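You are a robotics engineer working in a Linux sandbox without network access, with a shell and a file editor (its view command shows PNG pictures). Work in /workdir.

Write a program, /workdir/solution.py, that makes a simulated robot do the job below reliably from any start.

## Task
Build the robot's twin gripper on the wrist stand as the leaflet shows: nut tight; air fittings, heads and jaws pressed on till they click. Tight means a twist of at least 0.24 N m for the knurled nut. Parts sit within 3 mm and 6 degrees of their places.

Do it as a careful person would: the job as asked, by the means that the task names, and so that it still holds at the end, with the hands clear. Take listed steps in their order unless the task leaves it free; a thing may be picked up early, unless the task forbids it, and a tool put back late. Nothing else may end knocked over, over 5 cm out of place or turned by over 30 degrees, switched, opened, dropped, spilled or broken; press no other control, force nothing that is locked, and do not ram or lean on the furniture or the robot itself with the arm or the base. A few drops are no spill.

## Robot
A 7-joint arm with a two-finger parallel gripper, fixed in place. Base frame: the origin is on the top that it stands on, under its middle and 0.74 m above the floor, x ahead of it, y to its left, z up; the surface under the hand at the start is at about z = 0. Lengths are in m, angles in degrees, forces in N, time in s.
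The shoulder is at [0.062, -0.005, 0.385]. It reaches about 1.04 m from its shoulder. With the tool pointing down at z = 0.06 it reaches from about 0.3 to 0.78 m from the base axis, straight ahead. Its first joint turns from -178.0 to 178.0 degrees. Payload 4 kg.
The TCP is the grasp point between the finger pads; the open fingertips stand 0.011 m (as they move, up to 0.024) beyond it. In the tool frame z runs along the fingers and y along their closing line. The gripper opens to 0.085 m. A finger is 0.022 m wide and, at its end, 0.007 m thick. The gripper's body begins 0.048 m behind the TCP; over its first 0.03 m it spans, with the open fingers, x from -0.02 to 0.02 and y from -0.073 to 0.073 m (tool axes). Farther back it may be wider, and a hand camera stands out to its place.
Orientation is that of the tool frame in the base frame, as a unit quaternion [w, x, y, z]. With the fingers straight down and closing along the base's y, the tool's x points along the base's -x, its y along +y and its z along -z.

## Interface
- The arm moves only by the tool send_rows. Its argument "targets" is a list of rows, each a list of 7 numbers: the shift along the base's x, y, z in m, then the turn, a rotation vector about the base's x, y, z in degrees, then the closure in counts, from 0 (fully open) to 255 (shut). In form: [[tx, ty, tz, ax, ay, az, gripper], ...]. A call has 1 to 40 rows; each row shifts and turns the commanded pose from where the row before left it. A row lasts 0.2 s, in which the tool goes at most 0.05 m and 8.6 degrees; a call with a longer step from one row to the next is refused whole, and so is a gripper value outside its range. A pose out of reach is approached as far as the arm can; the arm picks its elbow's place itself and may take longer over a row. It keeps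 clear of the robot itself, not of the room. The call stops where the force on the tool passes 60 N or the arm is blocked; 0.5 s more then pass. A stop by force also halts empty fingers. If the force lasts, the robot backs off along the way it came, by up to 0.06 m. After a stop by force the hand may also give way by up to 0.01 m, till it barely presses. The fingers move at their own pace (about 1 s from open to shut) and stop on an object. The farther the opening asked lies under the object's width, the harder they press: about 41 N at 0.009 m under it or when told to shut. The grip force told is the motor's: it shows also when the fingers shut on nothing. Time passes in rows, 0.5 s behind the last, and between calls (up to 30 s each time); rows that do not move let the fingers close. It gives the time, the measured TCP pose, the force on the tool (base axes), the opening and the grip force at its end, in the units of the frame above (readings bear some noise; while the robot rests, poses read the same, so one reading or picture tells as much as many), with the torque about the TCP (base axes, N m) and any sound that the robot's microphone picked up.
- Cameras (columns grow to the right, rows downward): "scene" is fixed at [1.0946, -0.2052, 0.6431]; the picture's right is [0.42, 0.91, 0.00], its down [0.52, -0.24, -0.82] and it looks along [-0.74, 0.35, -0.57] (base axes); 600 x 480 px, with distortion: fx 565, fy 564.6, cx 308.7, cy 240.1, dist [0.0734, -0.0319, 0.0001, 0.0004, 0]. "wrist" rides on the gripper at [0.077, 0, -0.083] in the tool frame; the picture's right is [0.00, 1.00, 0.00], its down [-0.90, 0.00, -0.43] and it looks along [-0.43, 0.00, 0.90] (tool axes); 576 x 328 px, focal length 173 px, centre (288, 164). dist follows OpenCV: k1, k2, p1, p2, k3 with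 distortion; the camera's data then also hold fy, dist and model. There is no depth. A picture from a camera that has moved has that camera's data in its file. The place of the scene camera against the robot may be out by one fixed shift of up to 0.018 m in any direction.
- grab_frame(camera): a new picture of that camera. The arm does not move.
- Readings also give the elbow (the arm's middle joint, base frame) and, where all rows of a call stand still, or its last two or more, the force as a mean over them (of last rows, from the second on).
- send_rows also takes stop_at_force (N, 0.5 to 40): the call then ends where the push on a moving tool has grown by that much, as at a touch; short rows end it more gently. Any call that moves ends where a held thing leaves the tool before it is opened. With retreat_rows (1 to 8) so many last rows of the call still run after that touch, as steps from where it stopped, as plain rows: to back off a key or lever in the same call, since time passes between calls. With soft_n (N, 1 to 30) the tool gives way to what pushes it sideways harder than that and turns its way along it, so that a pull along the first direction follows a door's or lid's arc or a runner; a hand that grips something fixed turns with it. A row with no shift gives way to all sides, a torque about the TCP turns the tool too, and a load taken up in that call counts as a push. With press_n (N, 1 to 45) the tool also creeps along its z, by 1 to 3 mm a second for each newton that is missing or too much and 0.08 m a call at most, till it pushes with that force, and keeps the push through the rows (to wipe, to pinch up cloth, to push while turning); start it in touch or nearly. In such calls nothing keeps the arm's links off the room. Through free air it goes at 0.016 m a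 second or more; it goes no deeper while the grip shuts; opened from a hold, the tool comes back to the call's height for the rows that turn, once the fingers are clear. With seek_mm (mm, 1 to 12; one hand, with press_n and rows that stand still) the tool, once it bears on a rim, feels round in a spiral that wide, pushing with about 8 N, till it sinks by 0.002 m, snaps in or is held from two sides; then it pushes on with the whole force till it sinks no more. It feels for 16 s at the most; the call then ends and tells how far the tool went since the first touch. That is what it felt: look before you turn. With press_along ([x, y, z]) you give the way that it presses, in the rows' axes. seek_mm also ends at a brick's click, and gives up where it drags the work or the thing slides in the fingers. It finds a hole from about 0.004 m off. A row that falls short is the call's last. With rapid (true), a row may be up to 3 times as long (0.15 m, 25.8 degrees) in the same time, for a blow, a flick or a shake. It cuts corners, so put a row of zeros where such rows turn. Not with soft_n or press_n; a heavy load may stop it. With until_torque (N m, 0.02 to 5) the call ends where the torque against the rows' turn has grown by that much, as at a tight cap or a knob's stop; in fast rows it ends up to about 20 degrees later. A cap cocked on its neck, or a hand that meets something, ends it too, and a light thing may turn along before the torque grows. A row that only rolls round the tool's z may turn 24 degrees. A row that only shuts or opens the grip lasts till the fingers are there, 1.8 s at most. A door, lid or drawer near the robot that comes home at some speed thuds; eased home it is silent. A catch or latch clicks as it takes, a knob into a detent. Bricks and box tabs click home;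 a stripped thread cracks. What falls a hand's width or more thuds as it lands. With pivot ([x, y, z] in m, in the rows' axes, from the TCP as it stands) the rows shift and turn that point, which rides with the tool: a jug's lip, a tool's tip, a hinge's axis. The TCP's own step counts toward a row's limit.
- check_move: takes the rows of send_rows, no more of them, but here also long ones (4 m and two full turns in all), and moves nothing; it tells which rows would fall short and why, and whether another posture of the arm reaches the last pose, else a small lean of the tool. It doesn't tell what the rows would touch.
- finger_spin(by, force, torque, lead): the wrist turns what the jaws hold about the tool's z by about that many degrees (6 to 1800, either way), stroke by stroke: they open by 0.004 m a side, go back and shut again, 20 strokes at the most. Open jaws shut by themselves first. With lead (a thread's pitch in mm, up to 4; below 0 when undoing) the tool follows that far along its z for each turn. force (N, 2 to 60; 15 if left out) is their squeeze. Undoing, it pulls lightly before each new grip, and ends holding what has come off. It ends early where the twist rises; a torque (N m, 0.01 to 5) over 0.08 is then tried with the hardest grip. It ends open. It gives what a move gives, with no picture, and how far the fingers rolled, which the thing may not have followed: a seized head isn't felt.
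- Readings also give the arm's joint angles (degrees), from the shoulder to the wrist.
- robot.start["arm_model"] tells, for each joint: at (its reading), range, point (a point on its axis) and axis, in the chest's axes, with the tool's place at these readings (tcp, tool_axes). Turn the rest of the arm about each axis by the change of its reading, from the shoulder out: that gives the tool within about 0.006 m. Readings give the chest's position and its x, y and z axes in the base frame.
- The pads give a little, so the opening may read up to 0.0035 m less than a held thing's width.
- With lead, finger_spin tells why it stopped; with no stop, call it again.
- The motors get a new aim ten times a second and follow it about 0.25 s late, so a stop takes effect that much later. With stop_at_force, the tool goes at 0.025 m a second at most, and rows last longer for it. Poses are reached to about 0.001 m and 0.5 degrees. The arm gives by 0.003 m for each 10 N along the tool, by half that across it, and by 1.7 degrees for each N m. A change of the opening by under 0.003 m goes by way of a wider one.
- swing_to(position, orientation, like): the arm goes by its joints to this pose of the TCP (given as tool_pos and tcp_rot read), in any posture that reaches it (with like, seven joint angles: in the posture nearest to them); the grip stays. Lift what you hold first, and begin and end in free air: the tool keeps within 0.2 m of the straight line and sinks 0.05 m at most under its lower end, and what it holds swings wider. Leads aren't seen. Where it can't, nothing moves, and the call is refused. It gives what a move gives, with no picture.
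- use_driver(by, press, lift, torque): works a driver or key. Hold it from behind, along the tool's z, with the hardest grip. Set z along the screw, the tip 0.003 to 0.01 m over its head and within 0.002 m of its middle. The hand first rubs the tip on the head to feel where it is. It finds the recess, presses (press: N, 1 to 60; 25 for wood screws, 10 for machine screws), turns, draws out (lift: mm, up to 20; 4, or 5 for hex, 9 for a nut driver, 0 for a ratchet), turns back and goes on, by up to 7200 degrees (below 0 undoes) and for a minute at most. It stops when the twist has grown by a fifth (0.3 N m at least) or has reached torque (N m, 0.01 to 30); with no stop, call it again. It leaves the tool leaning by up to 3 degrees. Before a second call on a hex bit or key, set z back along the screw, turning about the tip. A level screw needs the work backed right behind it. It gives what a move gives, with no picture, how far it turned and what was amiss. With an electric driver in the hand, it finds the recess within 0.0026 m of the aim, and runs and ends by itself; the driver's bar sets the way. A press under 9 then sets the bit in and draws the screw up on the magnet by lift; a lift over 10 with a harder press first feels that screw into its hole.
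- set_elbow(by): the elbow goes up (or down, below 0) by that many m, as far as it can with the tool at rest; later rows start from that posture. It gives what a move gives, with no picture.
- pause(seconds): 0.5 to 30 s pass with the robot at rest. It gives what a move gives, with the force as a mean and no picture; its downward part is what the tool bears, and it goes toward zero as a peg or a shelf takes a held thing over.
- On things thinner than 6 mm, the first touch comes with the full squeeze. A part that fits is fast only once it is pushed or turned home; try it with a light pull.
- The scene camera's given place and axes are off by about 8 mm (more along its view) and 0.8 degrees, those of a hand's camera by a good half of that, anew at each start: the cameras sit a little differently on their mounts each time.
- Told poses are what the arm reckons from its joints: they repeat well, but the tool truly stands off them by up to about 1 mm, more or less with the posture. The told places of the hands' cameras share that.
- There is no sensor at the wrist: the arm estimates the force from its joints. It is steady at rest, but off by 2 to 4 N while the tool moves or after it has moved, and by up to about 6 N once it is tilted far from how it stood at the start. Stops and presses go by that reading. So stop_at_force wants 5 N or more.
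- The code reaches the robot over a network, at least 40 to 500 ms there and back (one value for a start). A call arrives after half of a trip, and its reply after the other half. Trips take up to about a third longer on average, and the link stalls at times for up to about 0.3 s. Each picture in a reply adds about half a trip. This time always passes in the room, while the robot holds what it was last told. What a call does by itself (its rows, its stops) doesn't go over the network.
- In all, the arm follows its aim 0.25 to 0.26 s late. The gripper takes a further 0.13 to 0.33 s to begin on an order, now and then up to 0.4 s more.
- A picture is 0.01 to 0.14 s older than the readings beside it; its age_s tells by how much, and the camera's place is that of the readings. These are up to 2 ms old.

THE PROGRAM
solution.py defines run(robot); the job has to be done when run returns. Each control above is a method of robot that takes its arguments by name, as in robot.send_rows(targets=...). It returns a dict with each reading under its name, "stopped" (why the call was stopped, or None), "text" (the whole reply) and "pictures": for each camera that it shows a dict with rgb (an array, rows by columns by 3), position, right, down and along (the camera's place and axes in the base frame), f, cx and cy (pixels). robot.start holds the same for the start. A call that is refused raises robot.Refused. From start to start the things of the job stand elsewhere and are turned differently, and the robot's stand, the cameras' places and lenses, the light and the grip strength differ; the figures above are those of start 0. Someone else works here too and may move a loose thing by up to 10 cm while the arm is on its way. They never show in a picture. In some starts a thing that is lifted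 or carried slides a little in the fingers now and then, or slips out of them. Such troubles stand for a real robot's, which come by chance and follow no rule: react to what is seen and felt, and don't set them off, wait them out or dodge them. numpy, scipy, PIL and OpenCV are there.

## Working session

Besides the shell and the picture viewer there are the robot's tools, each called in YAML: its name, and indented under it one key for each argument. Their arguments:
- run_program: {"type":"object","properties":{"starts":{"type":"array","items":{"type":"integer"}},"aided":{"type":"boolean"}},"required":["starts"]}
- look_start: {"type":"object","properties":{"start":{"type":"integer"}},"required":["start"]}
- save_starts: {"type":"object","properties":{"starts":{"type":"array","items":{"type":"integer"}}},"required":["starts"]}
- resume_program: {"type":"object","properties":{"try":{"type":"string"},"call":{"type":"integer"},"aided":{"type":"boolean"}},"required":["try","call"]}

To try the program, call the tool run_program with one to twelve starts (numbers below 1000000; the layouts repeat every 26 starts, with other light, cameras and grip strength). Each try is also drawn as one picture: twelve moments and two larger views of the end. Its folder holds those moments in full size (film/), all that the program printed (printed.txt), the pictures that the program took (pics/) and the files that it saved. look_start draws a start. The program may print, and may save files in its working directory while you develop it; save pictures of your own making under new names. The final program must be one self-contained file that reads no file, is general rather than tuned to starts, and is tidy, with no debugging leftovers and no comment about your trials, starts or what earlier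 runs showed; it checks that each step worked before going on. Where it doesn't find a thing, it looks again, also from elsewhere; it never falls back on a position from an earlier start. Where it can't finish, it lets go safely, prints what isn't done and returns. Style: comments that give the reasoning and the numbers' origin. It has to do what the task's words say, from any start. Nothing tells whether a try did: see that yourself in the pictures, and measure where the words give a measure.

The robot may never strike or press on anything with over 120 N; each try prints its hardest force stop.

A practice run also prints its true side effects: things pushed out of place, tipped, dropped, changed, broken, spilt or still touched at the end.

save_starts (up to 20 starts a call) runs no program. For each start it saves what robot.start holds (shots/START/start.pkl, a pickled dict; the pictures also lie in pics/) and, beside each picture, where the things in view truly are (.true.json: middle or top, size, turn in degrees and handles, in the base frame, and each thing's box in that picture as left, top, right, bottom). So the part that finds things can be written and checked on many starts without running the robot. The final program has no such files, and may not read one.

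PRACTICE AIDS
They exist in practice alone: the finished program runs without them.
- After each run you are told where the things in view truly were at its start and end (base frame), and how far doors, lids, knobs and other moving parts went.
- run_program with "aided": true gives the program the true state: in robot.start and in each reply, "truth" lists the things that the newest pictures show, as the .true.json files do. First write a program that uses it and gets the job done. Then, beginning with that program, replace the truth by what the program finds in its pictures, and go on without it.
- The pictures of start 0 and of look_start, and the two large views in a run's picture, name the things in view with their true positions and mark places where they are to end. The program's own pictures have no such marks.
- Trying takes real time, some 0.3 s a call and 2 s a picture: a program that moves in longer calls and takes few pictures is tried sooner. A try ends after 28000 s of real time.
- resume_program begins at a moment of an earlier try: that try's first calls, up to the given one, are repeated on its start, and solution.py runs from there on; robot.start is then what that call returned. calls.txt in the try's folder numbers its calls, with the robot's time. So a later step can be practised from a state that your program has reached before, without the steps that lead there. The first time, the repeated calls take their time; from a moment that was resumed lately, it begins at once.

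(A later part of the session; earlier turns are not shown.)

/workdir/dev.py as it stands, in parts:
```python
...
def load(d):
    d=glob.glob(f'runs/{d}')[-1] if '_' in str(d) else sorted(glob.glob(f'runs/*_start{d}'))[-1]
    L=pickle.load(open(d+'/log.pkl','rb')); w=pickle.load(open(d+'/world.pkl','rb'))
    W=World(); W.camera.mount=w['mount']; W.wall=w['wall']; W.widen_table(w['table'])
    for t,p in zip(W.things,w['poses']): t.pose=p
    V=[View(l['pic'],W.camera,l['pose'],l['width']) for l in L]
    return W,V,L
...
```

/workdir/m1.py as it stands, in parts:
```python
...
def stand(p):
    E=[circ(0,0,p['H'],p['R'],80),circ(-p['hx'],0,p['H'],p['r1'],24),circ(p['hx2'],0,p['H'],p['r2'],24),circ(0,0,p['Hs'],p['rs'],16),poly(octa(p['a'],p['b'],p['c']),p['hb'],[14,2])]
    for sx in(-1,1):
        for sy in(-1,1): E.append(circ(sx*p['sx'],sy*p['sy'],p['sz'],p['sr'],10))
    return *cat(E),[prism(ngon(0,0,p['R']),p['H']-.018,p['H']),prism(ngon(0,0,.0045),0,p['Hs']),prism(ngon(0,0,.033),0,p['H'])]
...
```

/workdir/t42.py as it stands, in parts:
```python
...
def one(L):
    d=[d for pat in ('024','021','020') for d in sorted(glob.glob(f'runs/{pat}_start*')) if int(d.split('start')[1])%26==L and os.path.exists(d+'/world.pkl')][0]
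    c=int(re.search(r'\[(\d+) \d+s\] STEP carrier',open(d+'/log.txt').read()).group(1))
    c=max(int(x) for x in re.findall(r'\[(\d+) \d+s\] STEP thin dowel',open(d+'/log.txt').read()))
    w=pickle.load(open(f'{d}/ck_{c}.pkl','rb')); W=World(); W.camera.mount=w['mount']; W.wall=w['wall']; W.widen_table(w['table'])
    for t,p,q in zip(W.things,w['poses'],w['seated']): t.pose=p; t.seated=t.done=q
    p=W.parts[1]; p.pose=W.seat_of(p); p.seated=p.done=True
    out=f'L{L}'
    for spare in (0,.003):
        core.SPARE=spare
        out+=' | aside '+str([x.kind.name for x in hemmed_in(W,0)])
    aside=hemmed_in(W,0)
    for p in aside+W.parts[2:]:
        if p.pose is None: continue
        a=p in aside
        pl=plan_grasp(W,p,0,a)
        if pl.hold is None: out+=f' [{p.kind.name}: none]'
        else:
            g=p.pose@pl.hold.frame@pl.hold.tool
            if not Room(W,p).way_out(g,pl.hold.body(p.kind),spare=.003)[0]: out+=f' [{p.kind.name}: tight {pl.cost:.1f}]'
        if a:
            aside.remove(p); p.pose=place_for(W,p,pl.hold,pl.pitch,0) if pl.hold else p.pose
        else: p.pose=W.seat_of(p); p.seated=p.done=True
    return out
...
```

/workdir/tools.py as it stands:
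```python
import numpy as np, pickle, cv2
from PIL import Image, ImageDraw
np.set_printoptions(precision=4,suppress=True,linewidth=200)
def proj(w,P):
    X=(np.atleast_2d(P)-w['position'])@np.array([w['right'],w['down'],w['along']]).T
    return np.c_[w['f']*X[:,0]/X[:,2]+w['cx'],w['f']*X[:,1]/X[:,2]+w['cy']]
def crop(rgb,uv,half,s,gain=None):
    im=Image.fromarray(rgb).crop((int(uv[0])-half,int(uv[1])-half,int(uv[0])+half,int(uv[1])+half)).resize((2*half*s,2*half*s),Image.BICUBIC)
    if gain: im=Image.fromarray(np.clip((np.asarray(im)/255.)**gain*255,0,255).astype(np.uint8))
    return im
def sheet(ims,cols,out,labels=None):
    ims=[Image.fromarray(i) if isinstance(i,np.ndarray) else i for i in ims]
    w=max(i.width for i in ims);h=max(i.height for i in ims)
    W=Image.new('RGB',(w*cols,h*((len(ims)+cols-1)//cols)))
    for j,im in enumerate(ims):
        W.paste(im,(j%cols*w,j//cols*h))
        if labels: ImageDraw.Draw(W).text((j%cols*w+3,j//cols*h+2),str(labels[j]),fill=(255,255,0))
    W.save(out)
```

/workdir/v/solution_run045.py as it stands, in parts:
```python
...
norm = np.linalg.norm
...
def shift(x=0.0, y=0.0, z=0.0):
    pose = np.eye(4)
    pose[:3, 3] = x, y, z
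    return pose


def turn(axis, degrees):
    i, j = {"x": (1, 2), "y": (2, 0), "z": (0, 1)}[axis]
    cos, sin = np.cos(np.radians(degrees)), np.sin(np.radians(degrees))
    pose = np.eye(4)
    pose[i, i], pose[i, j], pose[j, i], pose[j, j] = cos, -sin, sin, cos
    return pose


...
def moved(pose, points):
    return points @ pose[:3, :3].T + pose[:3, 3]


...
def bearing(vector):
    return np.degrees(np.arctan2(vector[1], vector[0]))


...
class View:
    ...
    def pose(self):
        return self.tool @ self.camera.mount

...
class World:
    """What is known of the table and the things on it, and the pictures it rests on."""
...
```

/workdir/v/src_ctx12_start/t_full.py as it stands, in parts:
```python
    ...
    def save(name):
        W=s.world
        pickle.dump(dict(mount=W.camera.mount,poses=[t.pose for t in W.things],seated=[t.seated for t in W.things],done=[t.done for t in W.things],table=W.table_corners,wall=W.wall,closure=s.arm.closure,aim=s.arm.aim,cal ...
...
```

run_program:
  starts: [347,348,334,341,330,336,324,325,326,327,328,329]
  aided: false

```text
start 347: the program ran to its end; ended at 908 s after 347 calls; force stops 0; side effects: none; picture: runs/045_start347/film.png
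truly, at the start (base frame, m): thick dowel middle [0.359, 0.297, 0.016], turned -45.0 degrees; thin dowel middle [0.195, 0.337, 0.016], turned 22.0 degrees; carrier bar middle [0.719, 0.697, 0.011], turned 39.0 degrees; thick washer middle [0.32, 0.597, 0.005], turned -71.0 degrees; knurled nut middle [0.238, 0.619, 0.011], turned -92.0 degrees; air fitting middle [0.209, 0.567, 0.019], turned 64.0 degrees; air fitting middle [0.322, 0.236, 0.019], turned 127.0 degrees; blue gripper head middle [0.434, 0.548, 0.028], turned 59.0 degrees; black vee jaw middle [0.453, 0.428, 0.022], turned 155.0 degrees; black vee jaw middle [0.455, 0.723, 0.022], turned 12.0 degrees; orange gripper head middle [0.108, 0.555, 0.028], turned 139.0 degrees; white vee jaw middle [0.217, 0.078, 0.022], turned 63.0 degrees; white vee jaw middle [0.025, 0.269, 0.022], turned -8.0 degrees; leaflet middle [0.479, 0.189, 0.133], turned -134.0 degrees; dowel holder middle [0.198, 0.198, 0.008], turned -135.0 degrees
truly, at the end (base frame, m): thick dowel middle [0.337, 0.485, 0.063], turned -18.0 degrees; thin dowel middle [0.293, 0.442, 0.063], turned 10.0 degrees; carrier bar middle [0.315, 0.464, 0.071], turned -134.0 degrees; thick washer middle [0.315, 0.464, 0.077], turned -76.0 degrees; knurled nut middle [0.315, 0.463, 0.093], turned -116.0 degrees; air fitting middle [0.394, 0.544, 0.081], turned 45.0 degrees; air fitting middle [0.236, 0.383, 0.081], turned 145.0 degrees; blue gripper head middle [0.363, 0.513, 0.1], turned 46.0 degrees; black vee jaw middle [0.343, 0.533, 0.138], turned -135.0 degrees; black vee jaw middle [0.383, 0.493, 0.138], turned 45.0 degrees; orange gripper head middle [0.267, 0.415, 0.1], turned -135.0 degrees; white vee jaw middle [0.287, 0.395, 0.138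], turned 45.0 degrees; white vee jaw middle [0.247, 0.434, 0.138], turned 45.0 degrees; dowel holder middle [0.198, 0.198, 0.008], turned -135.0 degrees; leaflet middle [0.479, 0.189, 0.133], turned -134.0 degrees
Trying again: the orange gripper head isn't where it was seen.
The twin gripper is built.

start 348: the program ran to its end; ended at 801 s after 347 calls; force stops 0; side effects: none; picture: runs/045_start348/film.png
truly, at the start (base frame, m): thick dowel middle [0.692, 0.173, 0.016], turned -107.0 degrees; thin dowel middle [0.528, 0.118, 0.016], turned 61.0 degrees; carrier bar middle [0.865, 0.087, 0.011], turned -180.0 degrees; thick washer middle [0.308, 0.31, 0.005], turned 170.0 degrees; knurled nut middle [0.638, 0.394, 0.011], turned -147.0 degrees; air fitting middle [0.219, 0.036, 0.019], turned 38.0 degrees; air fitting middle [0.395, 0.317, 0.019], turned 83.0 degrees; blue gripper head middle [0.438, 0.089, 0.028], turned -155.0 degrees; black vee jaw middle [0.783, 0.267, 0.022], turned 147.0 degrees; black vee jaw middle [0.675, 0.245, 0.022], turned 41.0 degrees; orange gripper head middle [0.647, 0.087, 0.028], turned -155.0 degrees; white vee jaw middle [0.115, 0.371, 0.022], turned -24.0 degrees; white vee jaw middle [0.421, 0.256, 0.022], turned -72.0 degrees
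truly, at the end (base frame, m): thick dowel middle [0.581, 0.205, 0.063], turned -141.0 degrees; thin dowel middle [0.519, 0.205, 0.063], turned 66.0 degrees; carrier bar middle [0.55, 0.205, 0.071], turned -180.0 degrees; thick washer middle [0.55, 0.205, 0.077], turned 105.0 degrees; knurled nut middle [0.55, 0.205, 0.093], turned -172.0 degrees; air fitting middle [0.437, 0.204, 0.081], turned 71.0 degrees; air fitting middle [0.663, 0.205, 0.081], turned 59.0 degrees; blue gripper head middle [0.619, 0.205, 0.1], turned -180.0 degrees; black vee jaw middle [0.619, 0.177, 0.138], turned -180.0 degrees; black vee jaw middle [0.619, 0.233, 0.138], turned 0.0 degrees; orange gripper head middle [0.481, 0.204, 0.1], turned -180.0 degrees; white vee jaw middle [0.482, 0.176, 0.138], turned 1.0 degrees; white vee jaw middle [0.481, 0.232, 0.138], turned -180.0 degrees; leaflet middle [0.482, -0.082, 0.133], turned -179.0 degrees; dowel holder middle [0.28, 0.1, 0.008], turned -180.0 degrees
Trying again: the grasp on the thick washer failed.
The twin gripper is built.

start 334: the program ran to its end; ended at 793 s after 365 calls; force stops 0; side effects: none; picture: runs/045_start334/film.png
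truly, at the start (base frame, m): thick dowel middle [0.103, -0.618, 0.016], turned 7.0 degrees; thin dowel middle [-0.034, -0.477, 0.016], turned 67.0 degrees; carrier bar middle [0.225, -0.092, 0.011], turned -81.0 degrees; thick washer middle [0.053, -0.559, 0.005], turned -122.0 degrees; knurled nut middle [0.157, -0.468, 0.011], turned -39.0 degrees; air fitting middle [0.049, -0.368, 0.019], turned 83.0 degrees; air fitting middle [0.371, -0.57, 0.019], turned 98.0 degrees; blue gripper head middle [0.123, -0.15, 0.028], turned -74.0 degrees; black vee jaw middle [0.258, -0.289, 0.022], turned 171.0 degrees; black vee jaw middle [0.049, -0.242, 0.022], turned 3.0 degrees; orange gripper head middle [0.444, -0.681, 0.028], turned 132.0 degrees; white vee jaw middle [0.136, -0.752, 0.022], turned 57.0 degrees; white vee jaw middle [0.191, -0.532, 0.022], turned -133.0 degrees; leaflet middle [0.438, -0.326, 0.133], turned -96.0 degrees; dowel holder middle [0.25, -0.62, 0.008], turned -90.0 degrees
truly, at the end (base frame, m): thick dowel middle [0.145, -0.319, 0.063], turned 26.0 degrees; thin dowel middle [0.145, -0.381, 0.063], turned 96.0 degrees; carrier bar middle [0.145, -0.351, 0.071], turned -90.0 degrees; thick washer middle [0.145, -0.351, 0.077], turned -113.0 degrees; knurled nut middle [0.145, -0.35, 0.093], turned -54.0 degrees; air fitting middle [0.145, -0.238, 0.081], turned 140.0 degrees; air fitting middle [0.145, -0.464, 0.081], turned 76.0 degrees; blue gripper head middle [0.145, -0.282, 0.1], turned -90.0 degrees; black vee jaw middle [0.117, -0.282, 0.138], turned 90.0 degrees; black vee jaw middle [0.173, -0.282, 0.138], turned 89.0 degrees; orange gripper head middle [0.145, -0.42, 0.1], turned 90.0 degrees; white vee jaw middle [0.173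, -0.42, 0.138], turned 90.0 degrees; white vee jaw middle [0.117, -0.42, 0.138], turned -90.0 degrees; leaflet middle [0.438, -0.326, 0.133], turned -96.0 degrees; dowel holder middle [0.25, -0.62, 0.008], turned -90.0 degrees
The twin gripper is built.

start 341: the program ran to its end; ended at 816 s after 352 calls; force stops 0; side effects: none; picture: runs/045_start341/film.png
truly, at the start (base frame, m): thick dowel middle [0.565, -0.211, 0.016], turned 135.0 degrees; thin dowel middle [0.746, 0.037, 0.016], turned 121.0 degrees; carrier bar middle [0.015, -0.165, 0.011], turned -11.0 degrees; thick washer middle [0.271, -0.295, 0.005], turned -34.0 degrees; knurled nut middle [0.526, -0.097, 0.011], turned -82.0 degrees; air fitting middle [0.762, -0.113, 0.019], turned -131.0 degrees; air fitting middle [0.611, -0.27, 0.019], turned 175.0 degrees; blue gripper head middle [0.479, -0.022, 0.028], turned -102.0 degrees; black vee jaw middle [0.29, -0.043, 0.022], turned 112.0 degrees; black vee jaw middle [0.205, -0.231, 0.022], turned 131.0 degrees; orange gripper head middle [0.399, -0.299, 0.028], turned -174.0 degrees; white vee jaw middle [0.6, -0.166, 0.022], turned -75.0 degrees; white vee jaw middle [0.813, -0.152, 0.022], turned 8.0 degrees
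truly, at the end (base frame, m): thin dowel middle [0.431, -0.155, 0.063], turned 102.0 degrees; carrier bar middle [0.4, -0.155, 0.071], turned 0.0 degrees; thick washer middle [0.4, -0.156, 0.077], turned -11.0 degrees; knurled nut middle [0.4, -0.155, 0.093], turned -111.0 degrees; air fitting middle [0.513, -0.156, 0.081], turned -119.0 degrees; air fitting middle [0.287, -0.155, 0.081], turned -170.0 degrees; blue gripper head middle [0.331, -0.155, 0.1], turned -180.0 degrees; black vee jaw middle [0.331, -0.183, 0.138], turned 0.0 degrees; black vee jaw middle [0.331, -0.127, 0.138], turned -180.0 degrees; orange gripper head middle [0.469, -0.156, 0.1], turned 180.0 degrees; white vee jaw middle [0.469, -0.184, 0.138], turned -180.0 degrees; white vee jaw middle [0.469, -0.128, 0.138], turned -1.0 degrees; dowel holder middle [0.67, -0.05, 0.008], turned 0.0 degrees; leaflet middle [0.35, 0.152, 0.133], turned 3.0 degrees
Trying again: the carrier bar was hemmed in.
Trying again: the blue gripper head isn't where it was seen.
The twin gripper is built.

start 330: the program ran to its end; ended at 940 s after 459 calls; force stops 0; side effects: none; picture: runs/045_start330/film.png
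truly, at the start (base frame, m): thick dowel middle [0.507, -0.465, 0.016], turned 6.0 degrees; thin dowel middle [0.356, -0.254, 0.016], turned 107.0 degrees; carrier bar middle [0.367, 0.132, 0.011], turned 12.0 degrees; thick washer middle [0.215, -0.488, 0.005], turned 100.0 degrees; knurled nut middle [0.273, -0.405, 0.011], turned -83.0 degrees; air fitting middle [0.21, -0.439, 0.019], turned 54.0 degrees; air fitting middle [0.184, -0.546, 0.019], turned 173.0 degrees; blue gripper head middle [0.271, -0.053, 0.028], turned 35.0 degrees; black vee jaw middle [0.421, -0.116, 0.022], turned 171.0 degrees; black vee jaw middle [0.231, 0.213, 0.022], turned 169.0 degrees; orange gripper head middle [0.096, -0.169, 0.028], turned 83.0 degrees; white vee jaw middle [0.408, -0.303, 0.022], turned 160.0 degrees; white vee jaw middle [0.289, -0.631, 0.022], turned 3.0 degrees; dowel holder middle [0.35, -0.47, 0.008], turned -90.0 degrees; leaflet middle [0.559, -0.192, 0.133], turned -92.0 degrees
truly, at the end (base frame, m): thin dowel middle [0.245, -0.231, 0.063], turned 96.0 degrees; carrier bar middle [0.246, -0.2, 0.071], turned -90.0 degrees; knurled nut middle [0.245, -0.2, 0.093], turned -84.0 degrees; air fitting middle [0.245, -0.313, 0.081], turned 76.0 degrees; air fitting middle [0.246, -0.087, 0.081], turned -16.0 degrees; blue gripper head middle [0.246, -0.131, 0.1], turned 89.0 degrees; black vee jaw middle [0.218, -0.13, 0.138], turned 89.0 degrees; black vee jaw middle [0.274, -0.131, 0.138], turned 90.0 degrees; orange gripper head middle [0.245, -0.269, 0.1], turned 90.0 degrees; white vee jaw middle [0.217, -0.269, 0.138], turned 90.0 degrees; white vee jaw middle [0.273, -0.269, 0.138], turned 90.0 degrees; dowel holder middle [0.35, -0.47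, 0.008], turned -90.0 degrees; leaflet middle [0.559, -0.192, 0.133], turned -92.0 degrees
Trying again: the air fitting slipped out of the fingers.
Trying again: the air fitting slipped out of the fingers.
Trying again: the black vee jaw isn't where it was seen.
The twin gripper is built.

start 336: the program ran to its end; ended at 726 s after 335 calls; force stops 0; side effects: none; picture: runs/045_start336/film.png
truly, at the start (base frame, m): thick dowel middle [0.653, 0.12, 0.016], turned 1.0 degrees; thin dowel middle [0.736, 0.243, 0.016], turned -168.0 degrees; carrier bar middle [0.166, 0.267, 0.011], turned -2.0 degrees; thick washer middle [0.581, 0.203, 0.005], turned 0.0 degrees; knurled nut middle [0.373, 0.286, 0.011], turned -176.0 degrees; air fitting middle [0.879, 0.24, 0.019], turned -69.0 degrees; air fitting middle [0.625, 0.033, 0.019], turned 132.0 degrees; blue gripper head middle [0.396, 0.013, 0.028], turned -92.0 degrees; black vee jaw middle [0.17, 0.088, 0.022], turned 43.0 degrees; black vee jaw middle [0.289, 0.17, 0.022], turned 125.0 degrees; orange gripper head middle [0.505, 0.054, 0.028], turned 78.0 degrees; white vee jaw middle [0.568, 0.121, 0.022], turned 54.0 degrees; white vee jaw middle [0.514, 0.301, 0.022], turned 132.0 degrees; leaflet middle [0.507, 0.498, 0.133], turned -2.0 degrees
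truly, at the end (base frame, m): thin dowel middle [0.481, 0.195, 0.063], turned -169.0 degrees; carrier bar middle [0.45, 0.195, 0.071], turned 0.0 degrees; thick washer middle [0.45, 0.195, 0.077], turned 5.0 degrees; knurled nut middle [0.45, 0.195, 0.093], turned 153.0 degrees; air fitting middle [0.563, 0.194, 0.081], turned -55.0 degrees; air fitting middle [0.337, 0.196, 0.081], turned 150.0 degrees; blue gripper head middle [0.381, 0.195, 0.1], turned 0.0 degrees; black vee jaw middle [0.382, 0.223, 0.138], turned -1.0 degrees; black vee jaw middle [0.381, 0.167, 0.138], turned 179.0 degrees; orange gripper head middle [0.519, 0.195, 0.1], turned 180.0 degrees; white vee jaw middle [0.519, 0.223, 0.138], turned -180.0 degrees; white vee jaw middle [0.519, 0.167, 0.138], turned -180.0 degrees; leaflet middle [0.507, 0.498, 0.133], turned -2.0 degrees; dowel holder middle [0.72, 0.3, 0.008], turned 0.0 degrees
The twin gripper is built.

start 324: the program ran to its end; ended at 877 s after 347 calls; force stops 0; side effects: none; picture: runs/045_start324/film.png
truly, at the start (base frame, m): thick dowel middle [0.464, 0.162, 0.016], turned -99.0 degrees; thin dowel middle [0.558, 0.131, 0.016], turned 11.0 degrees; carrier bar middle [0.245, 0.191, 0.011], turned -178.0 degrees; thick washer middle [0.548, -0.19, 0.005], turned -65.0 degrees; knurled nut middle [0.539, 0.189, 0.011], turned 101.0 degrees; air fitting middle [0.961, 0.071, 0.019], turned -73.0 degrees; air fitting middle [0.847, 0.053, 0.019], turned 105.0 degrees; blue gripper head middle [0.474, -0.099, 0.028], turned -161.0 degrees; black vee jaw middle [0.306, -0.003, 0.022], turned 116.0 degrees; black vee jaw middle [0.355, 0.031, 0.022], turned 49.0 degrees; orange gripper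 head middle [0.93, -0.137, 0.028], turned 89.0 degrees; white vee jaw middle [0.616, 0.101, 0.022], turned 179.0 degrees; white vee jaw middle [0.614, 0.051, 0.022], turned 65.0 degrees; leaflet middle [0.484, 0.329, 0.133], turned 0.0 degrees
truly, at the end (base frame, m): thick dowel middle [0.469, 0.045, 0.063], turned -117.0 degrees; thin dowel middle [0.531, 0.045, 0.063], turned 3.0 degrees; carrier bar middle [0.501, 0.045, 0.071], turned 0.0 degrees; thick washer middle [0.5, 0.045, 0.077], turned -33.0 degrees; knurled nut middle [0.5, 0.045, 0.093], turned 77.0 degrees; air fitting middle [0.614, 0.045, 0.081], turned -72.0 degrees; air fitting middle [0.388, 0.046, 0.081], turned 46.0 degrees; blue gripper head middle [0.432, 0.045, 0.1], turned -180.0 degrees; black vee jaw middle [0.432, 0.073, 0.138], turned 180.0 degrees; black vee jaw middle [0.432, 0.017, 0.138], turned 0.0 degrees; orange gripper head middle [0.57, 0.045, 0.1], turned 180.0 degrees; white vee jaw middle [0.57, 0.073, 0.138], turned -180.0 degrees; white vee jaw middle [0.57, 0.017, 0.138], turned 0.0 degrees; leaflet middle [0.484, 0.329, 0.133], turned 0.0 degrees; dowel holder middle [0.77, 0.15, 0.008], turned 0.0 degrees
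The twin gripper is built.

start 325: the program ran to its end; ended at 943 s after 433 calls; force stops 0; side effects: none; picture: runs/045_start325/film.png
truly, at the start (base frame, m): thick dowel middle [0.764, 0.425, 0.016], turned 141.0 degrees; thin dowel middle [0.476, 0.285, 0.016], turned 12.0 degrees; carrier bar middle [0.04, 0.377, 0.011], turned -77.0 degrees; thick washer middle [0.468, 0.129, 0.005], turned -7.0 degrees; knurled nut middle [0.306, 0.354, 0.011], turned 165.0 degrees; air fitting middle [0.603, 0.213, 0.019], turned -56.0 degrees; air fitting middle [0.65, 0.439, 0.019], turned -3.0 degrees; blue gripper head middle [0.366, 0.071, 0.028], turned -179.0 degrees; black vee jaw middle [0.133, 0.19, 0.022], turned 31.0 degrees; black vee jaw middle [0.165, 0.392, 0.022], turned 140.0 degrees; orange gripper head middle [0.455, 0.371, 0.028], turned 82.0 degrees; white vee jaw middle [0.749, 0.136, 0.022], turned -136.0 degrees; white vee jaw middle [0.527, 0.034, 0.022], turned -49.0 degrees; leaflet middle [0.359, 0.542, 0.133], turned 2.0 degrees
truly, at the end (base frame, m): thick dowel middle [0.319, 0.245, 0.063], turned -115.0 degrees; thin dowel middle [0.381, 0.245, 0.063], turned 16.0 degrees; carrier bar middle [0.349, 0.245, 0.071], turned 1.0 degrees; thick washer middle [0.35, 0.245, 0.077], turned -51.0 degrees; knurled nut middle [0.35, 0.245, 0.093], turned 131.0 degrees; air fitting middle [0.236, 0.243, 0.081], turned -14.0 degrees; air fitting middle [0.462, 0.246, 0.081], turned -1.0 degrees; blue gripper head middle [0.28, 0.244, 0.1], turned 1.0 degrees; black vee jaw middle [0.28, 0.272, 0.138], turned 0.0 degrees; black vee jaw middle [0.281, 0.216, 0.138], turned -180.0 degrees; orange gripper head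 middle [0.418, 0.246, 0.1], turned -179.0 degrees; white vee jaw middle [0.419, 0.218, 0.138], turned 1.0 degrees; white vee jaw middle [0.418, 0.274, 0.138], turned 0.0 degrees; leaflet middle [0.359, 0.542, 0.133], turned 2.0 degrees; dowel holder middle [0.62, 0.35, 0.008], turned 0.0 degrees
Trying again: the thick dowel slipped out of the fingers.
Trying again: the thick dowel isn't where it was seen.
Trying again: the thick dowel isn't where it was seen.
The twin gripper is built.

start 326: the program ran to its end; ended at 646 s after 284 calls; force stops 0; side effects: none; picture: runs/045_start326/film.png
truly, at the start (base frame, m): thick dowel middle [0.448, 0.398, 0.016], turned -167.0 degrees; thin dowel middle [0.163, 0.241, 0.016], turned 93.0 degrees; carrier bar middle [0.658, 0.445, 0.011], turned -133.0 degrees; thick washer middle [0.4, 0.127, 0.005], turned 76.0 degrees; knurled nut middle [0.253, 0.237, 0.011], turned -56.0 degrees; air fitting middle [0.257, 0.306, 0.019], turned 144.0 degrees; air fitting middle [0.124, 0.442, 0.019], turned 143.0 degrees; blue gripper head middle [0.467, 0.224, 0.028], turned -143.0 degrees; black vee jaw middle [0.527, 0.487, 0.022], turned -98.0 degrees; black vee jaw middle [0.655, 0.529, 0.022], turned -78.0 degrees; orange gripper head middle [0.163, 0.125, 0.028], turned 57.0 degrees; white vee jaw middle [0.23, 0.446, 0.022], turned -88.0 degrees; white vee jaw middle [0.314, -0.085, 0.022], turned -166.0 degrees
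truly, at the end (base frame, m): thick dowel middle [0.408, 0.344, 0.063], turned -168.0 degrees; thin dowel middle [0.364, 0.3, 0.063], turned 51.0 degrees; carrier bar middle [0.386, 0.322, 0.071], turned -135.0 degrees; thick washer middle [0.386, 0.322, 0.077], turned 91.0 degrees; knurled nut middle [0.385, 0.322, 0.093], turned -83.0 degrees; air fitting middle [0.466, 0.402, 0.081], turned 141.0 degrees; air fitting middle [0.306, 0.242, 0.081], turned 105.0 degrees; blue gripper head middle [0.435, 0.371, 0.1], turned -135.0 degrees; black vee jaw middle [0.415, 0.391, 0.138], turned -135.0 degrees; black vee jaw middle [0.455, 0.351, 0.138], turned -135.0 degrees; orange gripper head middle [0.337, 0.273, 0.1], turned 45.0 degrees; white vee jaw middle [0.318, 0.293, 0.138], turned -135.0 degrees; white vee jaw middle [0.357, 0.253, 0.138], turned -135.0 degrees; dowel holder middle [0.269, 0.057, 0.008], turned -135.0 degrees; leaflet middle [0.645, 0.157, 0.133], turned -134.0 degrees
The twin gripper is built.

start 327: the program ran to its end; ended at 1035 s after 449 calls; force stops 0; side effects: none; picture: runs/045_start327/film.png
truly, at the start (base frame, m): thick dowel middle [0.533, 0.192, 0.016], turned 44.0 degrees; thin dowel middle [0.603, 0.179, 0.016], turned 100.0 degrees; carrier bar middle [0.025, 0.462, 0.011], turned 78.0 degrees; thick washer middle [0.532, 0.035, 0.005], turned -10.0 degrees; knurled nut middle [0.352, 0.119, 0.011], turned 152.0 degrees; air fitting middle [0.471, 0.243, 0.019], turned -19.0 degrees; air fitting middle [0.538, 0.416, 0.019], turned 86.0 degrees; blue gripper head middle [0.427, 0.364, 0.028], turned 126.0 degrees; black vee jaw middle [0.274, 0.238, 0.022], turned -143.0 degrees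; orange gripper head middle [0.872, 0.178, 0.028], turned -19.0 degrees; white vee jaw middle [0.567, 0.279, 0.022], turned 119.0 degrees; white vee jaw middle [0.664, 0.433, 0.022], turned 61.0 degrees; dowel holder middle [0.67, 0.35, 0.008], turned 0.0 degrees
truly, at the end (base frame, m): thin dowel middle [0.431, 0.245, 0.063], turned 116.0 degrees; carrier bar middle [0.4, 0.245, 0.071], turned 0.0 degrees; knurled nut middle [0.4, 0.245, 0.093], turned 147.0 degrees; air fitting middle [0.513, 0.244, 0.081], turned -15.0 degrees; air fitting middle [0.287, 0.245, 0.081], turned 105.0 degrees; blue gripper head middle [0.331, 0.245, 0.1], turned 180.0 degrees; black vee jaw middle [0.331, 0.217, 0.138], turned 180.0 degrees; black vee jaw middle [0.331, 0.273, 0.138], turned 0.0 degrees; orange gripper head middle [0.469, 0.245, 0.1], turned 0.0 degrees; white vee jaw middle [0.469, 0.217, 0.138], turned -180.0 degrees; white vee jaw middle [0.469, 0.273, 0.138], turned 0.0 degrees; dowel holder middle [0.67, 0.35, 0.008], turned 0.0 degrees; leaflet middle [0.382, 0.548, 0.133], turned 3.0 degrees
Trying again: the air fitting slipped out of the fingers.
Trying again: the thick washer slipped out of the fingers.
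The twin gripper is built.

start 328: the program ran to its end; ended at 734 s after 320 calls; force stops 0; side effects: none; picture: runs/045_start328/film.png
truly, at the start (base frame, m): thick dowel middle [0.503, 0.339, 0.016], turned -23.0 degrees; thin dowel middle [0.339, -0.139, 0.016], turned -132.0 degrees; carrier bar middle [0.759, 0.504, 0.011], turned -111.0 degrees; thick washer middle [0.545, 0.069, 0.005], turned -168.0 degrees; knurled nut middle [0.644, 0.349, 0.011], turned -97.0 degrees; air fitting middle [0.435, -0.072, 0.019], turned -128.0 degrees; air fitting middle [0.356, 0.124, 0.019], turned 40.0 degrees; blue gripper head middle [0.597, 0.398, 0.028], turned 129.0 degrees; black vee jaw middle [0.571, 0.321, 0.022], turned -26.0 degrees; black vee jaw middle [0.567, 0.511, 0.022], turned 66.0 degrees; orange gripper head middle [0.378, 0.295, 0.028], turned 70.0 degrees; white vee jaw middle [0.367, 0.189, 0.022], turned 145.0 degrees; white vee jaw middle [0.526, -0.032, 0.022], turned 36.0 degrees
truly, at the end (base frame, m): thick dowel middle [0.549, 0.273, 0.063], turned -41.0 degrees; thin dowel middle [0.505, 0.229, 0.063], turned -79.0 degrees; carrier bar middle [0.527, 0.252, 0.071], turned -135.0 degrees; knurled nut middle [0.527, 0.251, 0.093], turned -119.0 degrees; air fitting middle [0.447, 0.172, 0.081], turned -103.0 degrees; air fitting middle [0.608, 0.331, 0.081], turned 49.0 degrees; blue gripper head middle [0.576, 0.3, 0.1], turned 45.0 degrees; black vee jaw middle [0.556, 0.32, 0.138], turned 45.0 degrees; black vee jaw middle [0.596, 0.28, 0.138], turned 45.0 degrees; orange gripper head middle [0.478, 0.203, 0.1], turned 45.0 degrees; white vee jaw middle [0.459, 0.223, 0.138], turned 45.0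 degrees; white vee jaw middle [0.498, 0.183, 0.138], turned 45.0 degrees; dowel holder middle [0.41, -0.014, 0.008], turned -135.0 degrees; leaflet middle [0.789, 0.091, 0.133], turned -132.0 degrees
The twin gripper is built.

start 329: the program ran to its end; ended at 779 s after 319 calls; force stops 0; side effects: none; picture: runs/045_start329/film.png
truly, at the start (base frame, m): thick dowel middle [0.196, -0.493, 0.016], turned 76.0 degrees; thin dowel middle [0.069, -0.669, 0.016], turned 119.0 degrees; carrier bar middle [0.235, -0.15, 0.011], turned -89.0 degrees; thick washer middle [0.02, -0.448, 0.005], turned 16.0 degrees; knurled nut middle [0.281, -0.381, 0.011], turned 63.0 degrees; air fitting middle [0.127, -0.645, 0.019], turned 98.0 degrees; air fitting middle [0.045, -0.521, 0.019], turned 76.0 degrees; blue gripper head middle [0.27, -0.483, 0.028], turned 105.0 degrees; black vee jaw middle [-0.034, -0.4, 0.022], turned -137.0 degrees; black vee jaw middle [0.005, -0.267, 0.022], turned 58.0 degrees; orange gripper head middle [0.16, -0.779, 0.028], turned 34.0 degrees; white vee jaw middle [0.091, -0.505, 0.022], turned -13.0 degrees; white vee jaw middle [0.171, -0.568, 0.022], turned -120.0 degrees; leaflet middle [0.453, -0.383, 0.133], turned -93.0 degrees
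truly, at the end (base frame, m): thin dowel middle [0.145, -0.431, 0.063], turned 124.0 degrees; carrier bar middle [0.145, -0.401, 0.071], turned -91.0 degrees; thick washer middle [0.145, -0.401, 0.077], turned 26.0 degrees; knurled nut middle [0.145, -0.4, 0.093], turned 20.0 degrees; air fitting middle [0.143, -0.514, 0.081], turned 102.0 degrees; air fitting middle [0.147, -0.288, 0.081], turned 103.0 degrees; blue gripper head middle [0.146, -0.332, 0.1], turned 89.0 degrees; black vee jaw middle [0.174, -0.332, 0.138], turned -90.0 degrees; black vee jaw middle [0.118, -0.331, 0.138], turned 89.0 degrees; orange gripper head middle [0.144, -0.47, 0.1], turned 89.0 degrees; white vee jaw middle [0.116, -0.469, 0.138], turned 90.0 degrees; white vee jaw middle [0.172, -0.47, 0.138], turned -90.0 degrees; dowel holder middle [0.25, -0.67, 0.008], turned -90.0 degrees; leaflet middle [0.453, -0.383, 0.133], turned -93.0 degrees
Trying again: the grasp on the knurled nut failed.
The twin gripper is built.
```

```bash
cd /workdir; cat > t43.py <<'E'
# distance of each fitted part from its nominal place at the end of aided runs (true poses)
from dev import *
rows=[]
for d in sorted(glob.glob('runs/0[2-4]*_start*')):
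    try: L=pickle.load(open(d+'/log.pkl','rb')); w=pickle.load(open(d+'/world.pkl','rb'))
    except Exception: continue
    if not all(w['done'][-13:]) and sum(w['done'])<13: continue
    W=World()
    if len(W.things)!=len(w['poses']): continue
    for t,p in zip(W.things,w['poses']): t.pose=p
    T=L[-1]['truth'] or []; nut=[t for t in T if t['name']=='knurled nut']
    if not nut: continue
    S=shift(*nut[0]['centre'][:2],0)@turn('z',round(bearing(W.stand.pose[:,0])/45)*45)
    e=[(min(norm((moved(S@p.seat,p.kind.shape.middle)-t['centre'])[:2]) for p in W.parts if p.kind.name==t['name'])*1000,t['name']) for t in T if any(p.kind.name==t['name'] for p in W.parts)]
    rows.append((round(max(e)[0],1),max(e)[1],d[5:]))
rows.sort(); print(len(rows),'median',rows[len(rows)//2][0]); print(rows[-6:])
ims=[Image.open(f'runs/045_start{s}/film.png').crop((0,600,1280,1000)) for s in (327,328,330)]
im=Image.new('RGB',(1280,1200))
for i,a in enumerate(ims): im.paste(a,(0,400*i))
im.save('t43.png')
E
python t43.py; cmp solution.py v/solution_run045.py && echo final-in-place
```

```text
final-in-placeTraceback (most recent call last):
  File "/workdir/t43.py", line 7, in <module>
    if not all(w['done'][-13:]) and sum(w['done'])<13: continue
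               ~^^^^^^^^
KeyError: 'done'
```

View /workdir/t43.png

```text
The path /workdir/t43.png does not exist. Please provide a valid path.
```

```bash
cd /workdir; sed -i "s/if not all(w\['done'\]\[-13:\]) and sum(w\['done'\])<13: continue/if sum(w.get('done',w['seated']))<13: continue/" t43.py; python t43.py
```

```text
53 median 1.4
[(np.float64(2.0), 'air fitting', '031_start207'), (np.float64(2.0), 'white vee jaw', '021_start166'), (np.float64(2.2), 'air fitting', '021_start160'), (np.float64(2.2), 'air fitting', '024_start170'), (np.float64(2.8), 'air fitting', '031_start203'), (np.float64(3.6), 'air fitting', '020_start154')]
```

View /workdir/t43.png

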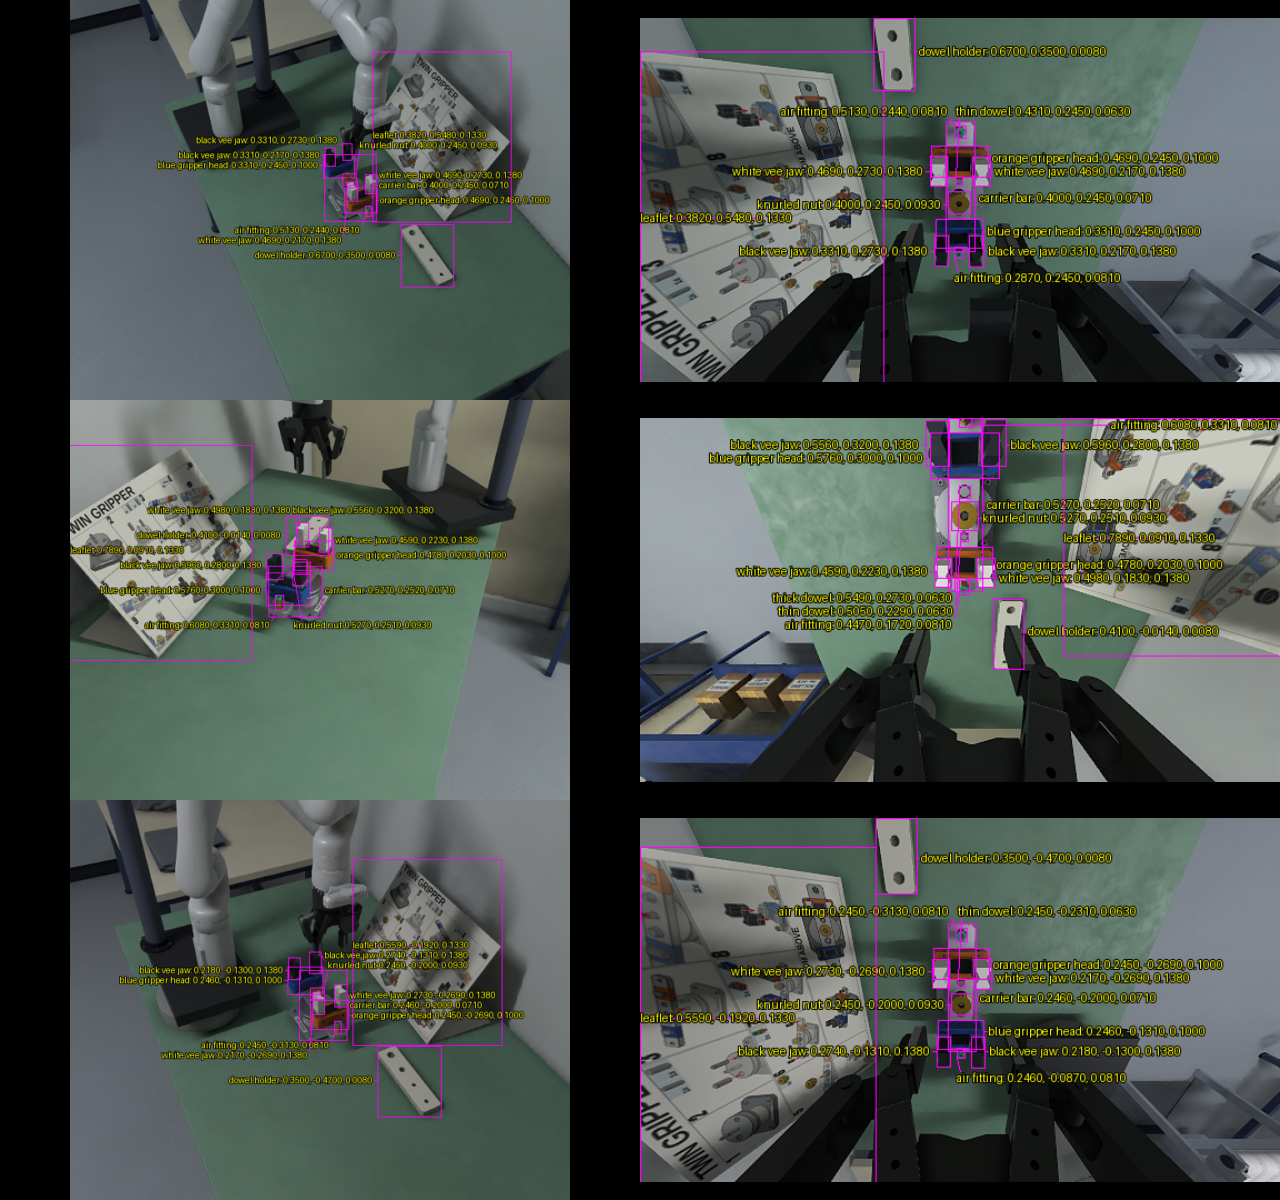

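```bash
cd /workdir; cat > t44.py <<'E'
from dev import *
import re
np.set_printoptions(precision=1,suppress=True)
for d in ('020_start154','031_start203','024_start170','021_start160'):
    L=pickle.load(open(f'runs/{d}/log.pkl','rb')); w=pickle.load(open(f'runs/{d}/world.pkl','rb')); W=World()
    for t,p in zip(W.things,w['poses']): t.pose=p
    print(d,'stand est',W.stand.pose[:2,3]*1000,round(bearing(W.stand.pose[:,0]),2)); last=None; s=''
    for i,l in enumerate(L):
        for t in l['truth'] or []:
            if t['name']=='carrier bar' and abs(t['centre'][2]-.071)<.002:
                c=(t['centre'][0],t['centre'][1],t['yaw'])
                if c!=last: s+=f" v{i}/c{l['call']}:{c}"
                last=c
    print(s[:600]); print([(t['name'][:5],t['centre'][:2]) for t in L[-1]['truth'] if t['name'] in('air fitting','knurled nut')])
    txt=open(f'runs/{d}/log.txt').read(); a=txt.index('STEP carrier'); b=txt.index('STEP thick washer')
    print('\n'.join(x[:170] for x in txt[a:b].split('\n')[-9:-1]))
    print(re.findall(r'\[(\d+) \d+s\] STEP (\w+ \w+)',txt))
E
python t44.py; sed -n '/^def bar_shape/,/^def washer/p;/^def stand_shape/,/^def leaflet/p' solution.py; grep -n -A6 "^BAR = " solution.py
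```

```text
020_start154 stand est [450.1 195.2] 0.03
 v27/c138:(0.45, 0.195, 0.0)
[('knurl', [0.45, 0.195]), ('air f', [0.56, 0.197]), ('air f', [0.337, 0.195])]
[118 294s] held v24 [-0.1  0.6 -0.5] 0.57  [ 0.2  1.  -0.8] 0.57 0.57 err before (array([-0.1,  1. , -0.6]), 0.0)
[120 299s] push [ 0.3  0.4 -0. ] aim [ 0.   0.  -1.5] F [-2.1  0.3  3. ]  28.0
[127 312s] confirm v25 carrier bar [166.6 267.1   0.1] moved [-0.3  0.5  0. ] err (array([ 0.2,  0.5, -0.4]), -0.4) cost 1.3 lean 0 spin -71 seat True w44 off0 pitch 0
[130 320s] closed 44.0 None F [-0.8  0.3  0. ]
[133 326s] held v26 [0.3 0.1 0.1] 0.76  [ 1.2  0.9 -0.4] 0.76 0.74 err before (array([0.1, 0.1, 0.6]), -0.0)
[133 326s] seat v26 [ 0.2  0.2  0.2 -0.4] 0.92 held err (array([-0. ,  0.1,  0.3]), 0.0)
[135 334s] push [ 0.2  0.5 -0.2] aim [ 0.   0.  -1.5] F [-2.4 -0.9  2.4]  44.0
[138 338s] height v27 [-0.3  0.4 -0.5] 0.86 err (array([ 0.1,  0.2, -0.5]), 0.0)
[('32', 'thick dowel'), ('81', 'thin dowel'), ('95', 'carrier bar'), ('138', 'thick washer'), ('157', 'knurled nut'), ('182', 'air fitting'), ('198', 'air fitting'), ('233', 'blue gripper'), ('250', 'orange gripper'), ('284', 'black vee'), ('301', 'black vee'), ('318', 'white vee'), ('335', 'white vee')]
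031_start203 stand est [385.5 -38.8] -44.99
 v26/c106:(0.386, -0.038, -45.0) v56/c258:(0.386, -0.039, -45.0) v64/c296:(0.386, -0.039, -44.0)
[('knurl', [0.385, -0.039]), ('air f', [0.304, 0.04]), ('air f', [0.467, -0.117])]
[96 208s] closed 43.9 None F [-0.9 -0.3  4.6] grip 43.9
[97 208s] grasped v24 [0. 0. 0.] 0.58 err (array([ 0.6, -0.1, -0.3]), -0.1)
[101 218s] held v25 [-0.1  0.   0.4] 0.52  [-1.2  0.   2.3] 0.62 err (array([-0. , -0. ,  0.5]), -0.0)
[101 218s] seat v25 [ 0.3 -0.1 -0.  -0. ] 0.7 held err (array([-0. , -0. ,  0.5]), -0.0)
[102 219s] push [ 0.   0.2 40.3] aim [ 0.  0. 40.] F [-0.4 -0.3 -1.1]  43.9
[103 225s]   * send_rows {'stop_at_force': 10} stopped in row 25: the force on the tool changed by as much as was asked; the commanded pose now lies on the row's line, as
[103 225s] push [0.1 0.3 0.3] aim [0.  0.  0.2] F [-0.4  0.7 -2. ]  43.9
[106 228s] height v26 [ 0.2  0.3 -0.8] 0.85 err (array([-0.5, -0.8, -0.5]), 0.0)
[('59', 'thick dowel'), ('74', 'thin dowel'), ('89', 'carrier bar'), ('106', 'thick washer'), ('144', 'knurled nut'), ('162', 'air fitting'), ('258', 'air fitting'), ('274', 'blue gripper'), ('296', 'orange gripper'), ('317', 'black vee'), ('339', 'black vee'), ('357', 'white vee'), ('430', 'white vee')]
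024_start170 stand est [385.3 321.5] -135.04
 v19/c80:(0.386, 0.322, -135.0)
[('knurl', [0.385, 0.322]), ('air f', [0.465, 0.402]), ('air f', [0.307, 0.241])]
[71 154s] closed 44.1 None F [-1.3 -0.5  0.9]
[72 154s] grasped v17 [ 0.3  0.2 -0.3] 0.85 err (array([-0.5,  0. , -0.7]), -0.1)
[75 160s] held v18 [0.2 0.1 0.2] 0.78  [0.3 0.2 0.3] 0.79 err (array([-0.9, -1.5, -0.1]), -0.3)
[75 160s] seat v18 [ 0.3  0.5 -0.1  0.2] 0.88 held err (array([-0.9, -1.5, -0.1]), -0.3)
[76 162s] push [ 0.   0.3 40.1] aim [ 0.  0. 40.] F [ 0.9 -0.1 -3.8]  44.1
[77 168s]   * send_rows {'stop_at_force': 10} stopped in row 24: the force on the tool changed by as much as was asked; the commanded pose now lies on the row's line, as 
[77 168s] push [ 0.4  0.  -0.2] aim [ 0.   0.  -0.2] F [ 1.1  0.6 -3.2]  44.1
[80 171s] height v19 [ 0.1 -0.6 -0.3] 0.82 err (array([-0.7, -0.5, -0.5]), -0.0)
[('31', 'thick dowel'), ('47', 'thin dowel'), ('64', 'carrier bar'), ('80', 'thick washer'), ('96', 'knurled nut'), ('122', 'air fitting'), ('140', 'air fitting'), ('156', 'blue gripper'), ('172', 'orange gripper'), ('192', 'black vee'), ('211', 'black vee'), ('241', 'white vee'), ('259', 'white vee')]
021_start160 stand est [ 456.2 -109.7] -45.11
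 v25/c115:(0.457, -0.11, -46.0)
[('knurl', [0.456, -0.11]), ('air f', [0.378, -0.029]), ('air f', [0.536, -0.19])]
[102 234s] closed 44.0 None F [ 0.4 -0.5  0.5]
[103 234s] grasped v23 [-0.3  0.5  0.1] 0.8 err (array([ 0. ,  0.7, -0.2]), 0.6)
[110 250s] held v24 [-0.1 -0.   0. ] 0.72  [-0.2 -0.   0. ] 0.72 err (array([ 0.7, -0.7,  0.7]), 0.1)
[110 250s] seat v24 [ 0.9  0.6  0.5 -0.2] 0.85 held err (array([ 0.7, -0.7,  0.7]), 0.1)
[111 252s] push [-0.3  0.3 38.8] aim [ 0.  0. 40.] F [-0.1  0.6 -1.4]  44.0
[112 258s]   * send_rows {'stop_at_force': 10} stopped in row 25: the force on the tool changed by as much as was asked; the commanded pose now lies on the row's line, as
[112 258s] push [-0.2  0.1 -0.1] aim [ 0.  0. -0.] F [ 1.2 -0.1 -2.6]  44.0
[115 262s] height v25 [ 0.9  0.3 -0.4] 0.76 err (array([-0.8,  0.3, -0.5]), 0.9)
[('59', 'thick dowel'), ('74', 'thin dowel'), ('91', 'carrier bar'), ('115', 'thick washer'), ('131', 'knurled nut'), ('160', 'air fitting'), ('182', 'air fitting'), ('199', 'blue gripper'), ('220', 'orange gripper'), ('298', 'black vee'), ('317', 'black vee'), ('334', 'white vee'), ('355', 'white vee')]
def stand_shape():
    """The big dowel hole, and so the blue side, lies toward -x."""
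    return Shape([("steel", block(130, 110, 0, 10, cut=12)),
                  ("steel", lathe((33, 10), (33, 42))),
                  ("steel", lathe((46.6, 42), (46.6, 60), sides=48)),
                  ("steel", lathe((5, 60), (5, 95), (4, 96))),
                  ("paper", block(60, 12, 9.9, 10.1, y=-46)),
                  bore(9.1, 60, x=-31), bore(7, 60, x=31)]
                 + [piece for x in (-50, 50) for y in (-40, 40) for piece in (
                     ("steel", lathe((4.8, 10), (4.8, 13), x=x, y=y, sides=16)),
                     bore(2.4, 13, x, y))], 4)


def leaflet_shape():
def bar_shape():
    pieces = [("steel", block(254, 44, 0, 12, cut=6))]
    for colour, x in (("blue", -69.6), ("orange", 69.6)):
        # The paint covers the top and the sides, but not the underside.
        pieces += [(colour, block(42.4, 44.2, 0.3, 12.1, x)),
                   tenon(16, 28, 12, 21, 2, np.sign(x) * 69)]
    holes = ((4.15, -113), (8.2, -31), (5.45, 0), (6.2, 31), (4.15, 113))
    return Shape(pieces + [bore(radius, 12, x) for radius, x in holes], 3)


def washer_shape():
786:BAR = Kind("carrier bar", bar_shape(), 360,
787-           tuple(Grip(shift(offset * MM) @ turn("z", side), 44, 0, 12, 1.5 * (offset != 0),
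788-                      hangs=abs(offset) > 20)
789-                 for side in (0, 180) for offset in (0, 20, -20, 105, -105)),
790-           (("x", 180),), lead_in=36, top=12, straddle=18)
791-WASHER = Kind("thick washer", washer_shape(), 15, (Grip(ALONG_Y, 30, 0, 10), end_grips(10, 14)[0]),
792-              (SIDE,), reversible=True, lead_in=24, top=10, straddle=18)
```

```bash
cd /workdir; python - <<'E'
import pickle
L=pickle.load(open('runs/020_start154/log.pkl','rb')); last=None
for i,l in enumerate(L):
    for t in l['truth'] or []:
        if t['name']=='air fitting' and t['centre'][0]>.55 and abs(t['centre'][1]-.195)<.01:
            c=(tuple(t['centre']),t.get('tilt'))
            if c!=last: print(i,l['call'],c)
            last=c
E
grep -E "pop|snap|STEP|PRINT|FORCED" runs/020_start154/log.txt | cut -c1-110 | sed -n 6,50p; grep -c "catches" runs/020_start154/solution.py
```

```text
41 209 ((0.565, 0.195, 0.102), 5)
42 211 ((0.563, 0.195, 0.106), 3)
43 213 ((0.564, 0.195, 0.109), 4)
50 274 ((0.556, 0.198, 0.08), 90)
51 284 ((0.56, 0.197, 0.08), 90)
[157 375s] STEP knurled nut cpu 74
[182 601s] STEP air fitting cpu 75
[195 630s]   * send_rows {} None snap
[195 630s] push [-1.   0.9 -1.7] aim [ 0.  0. -4.] F [-3.3  1.6  5.1] snap 17.3
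[198 633s] STEP air fitting cpu 75
[233 701s] STEP blue gripper head cpu 77
[247 731s]   * send_rows {} None snap
[247 731s] push [-0.1 -0.8  0.2] aim [ 0.  0. -4.] F [-1.7 -0.8  9.3] snap 42.0
[250 735s] STEP orange gripper head cpu 78
[281 816s]   * send_rows {} None snap
[281 816s] push [1.3 0.7 0.2] aim [ 0.  0. -4.] F [0.5 2.2 6.1] snap 42.0
[284 820s] STEP black vee jaw cpu 79
[298 851s]   * send_rows {} None snap
[298 851s] push [ 0.2 -0.1  1.2] aim [ 0.  0. -4.] F [-1.9 -1.2 13.8] snap 28.0
[301 856s] STEP black vee jaw cpu 80
[315 885s]   * send_rows {} None snap
[315 885s] push [-0.1 -0.1  1.4] aim [ 0.  0. -4.] F [-3.8 -1.8  9.6] snap 18.0
[318 888s] STEP white vee jaw cpu 81
[332 918s]   * send_rows {} None snap
[332 918s] push [ 0.4 -0.5  0.9] aim [ 0.  0. -4.] F [-4.1 -0.8  7.1] snap 28.0
[335 921s] STEP white vee jaw cpu 82
[353 962s]   * send_rows {} None snap
[353 962s] push [0.1 0.5 0.9] aim [ 0.  0. -4.] F [-1.6 -0.7  9.9] snap 28.0
4
```

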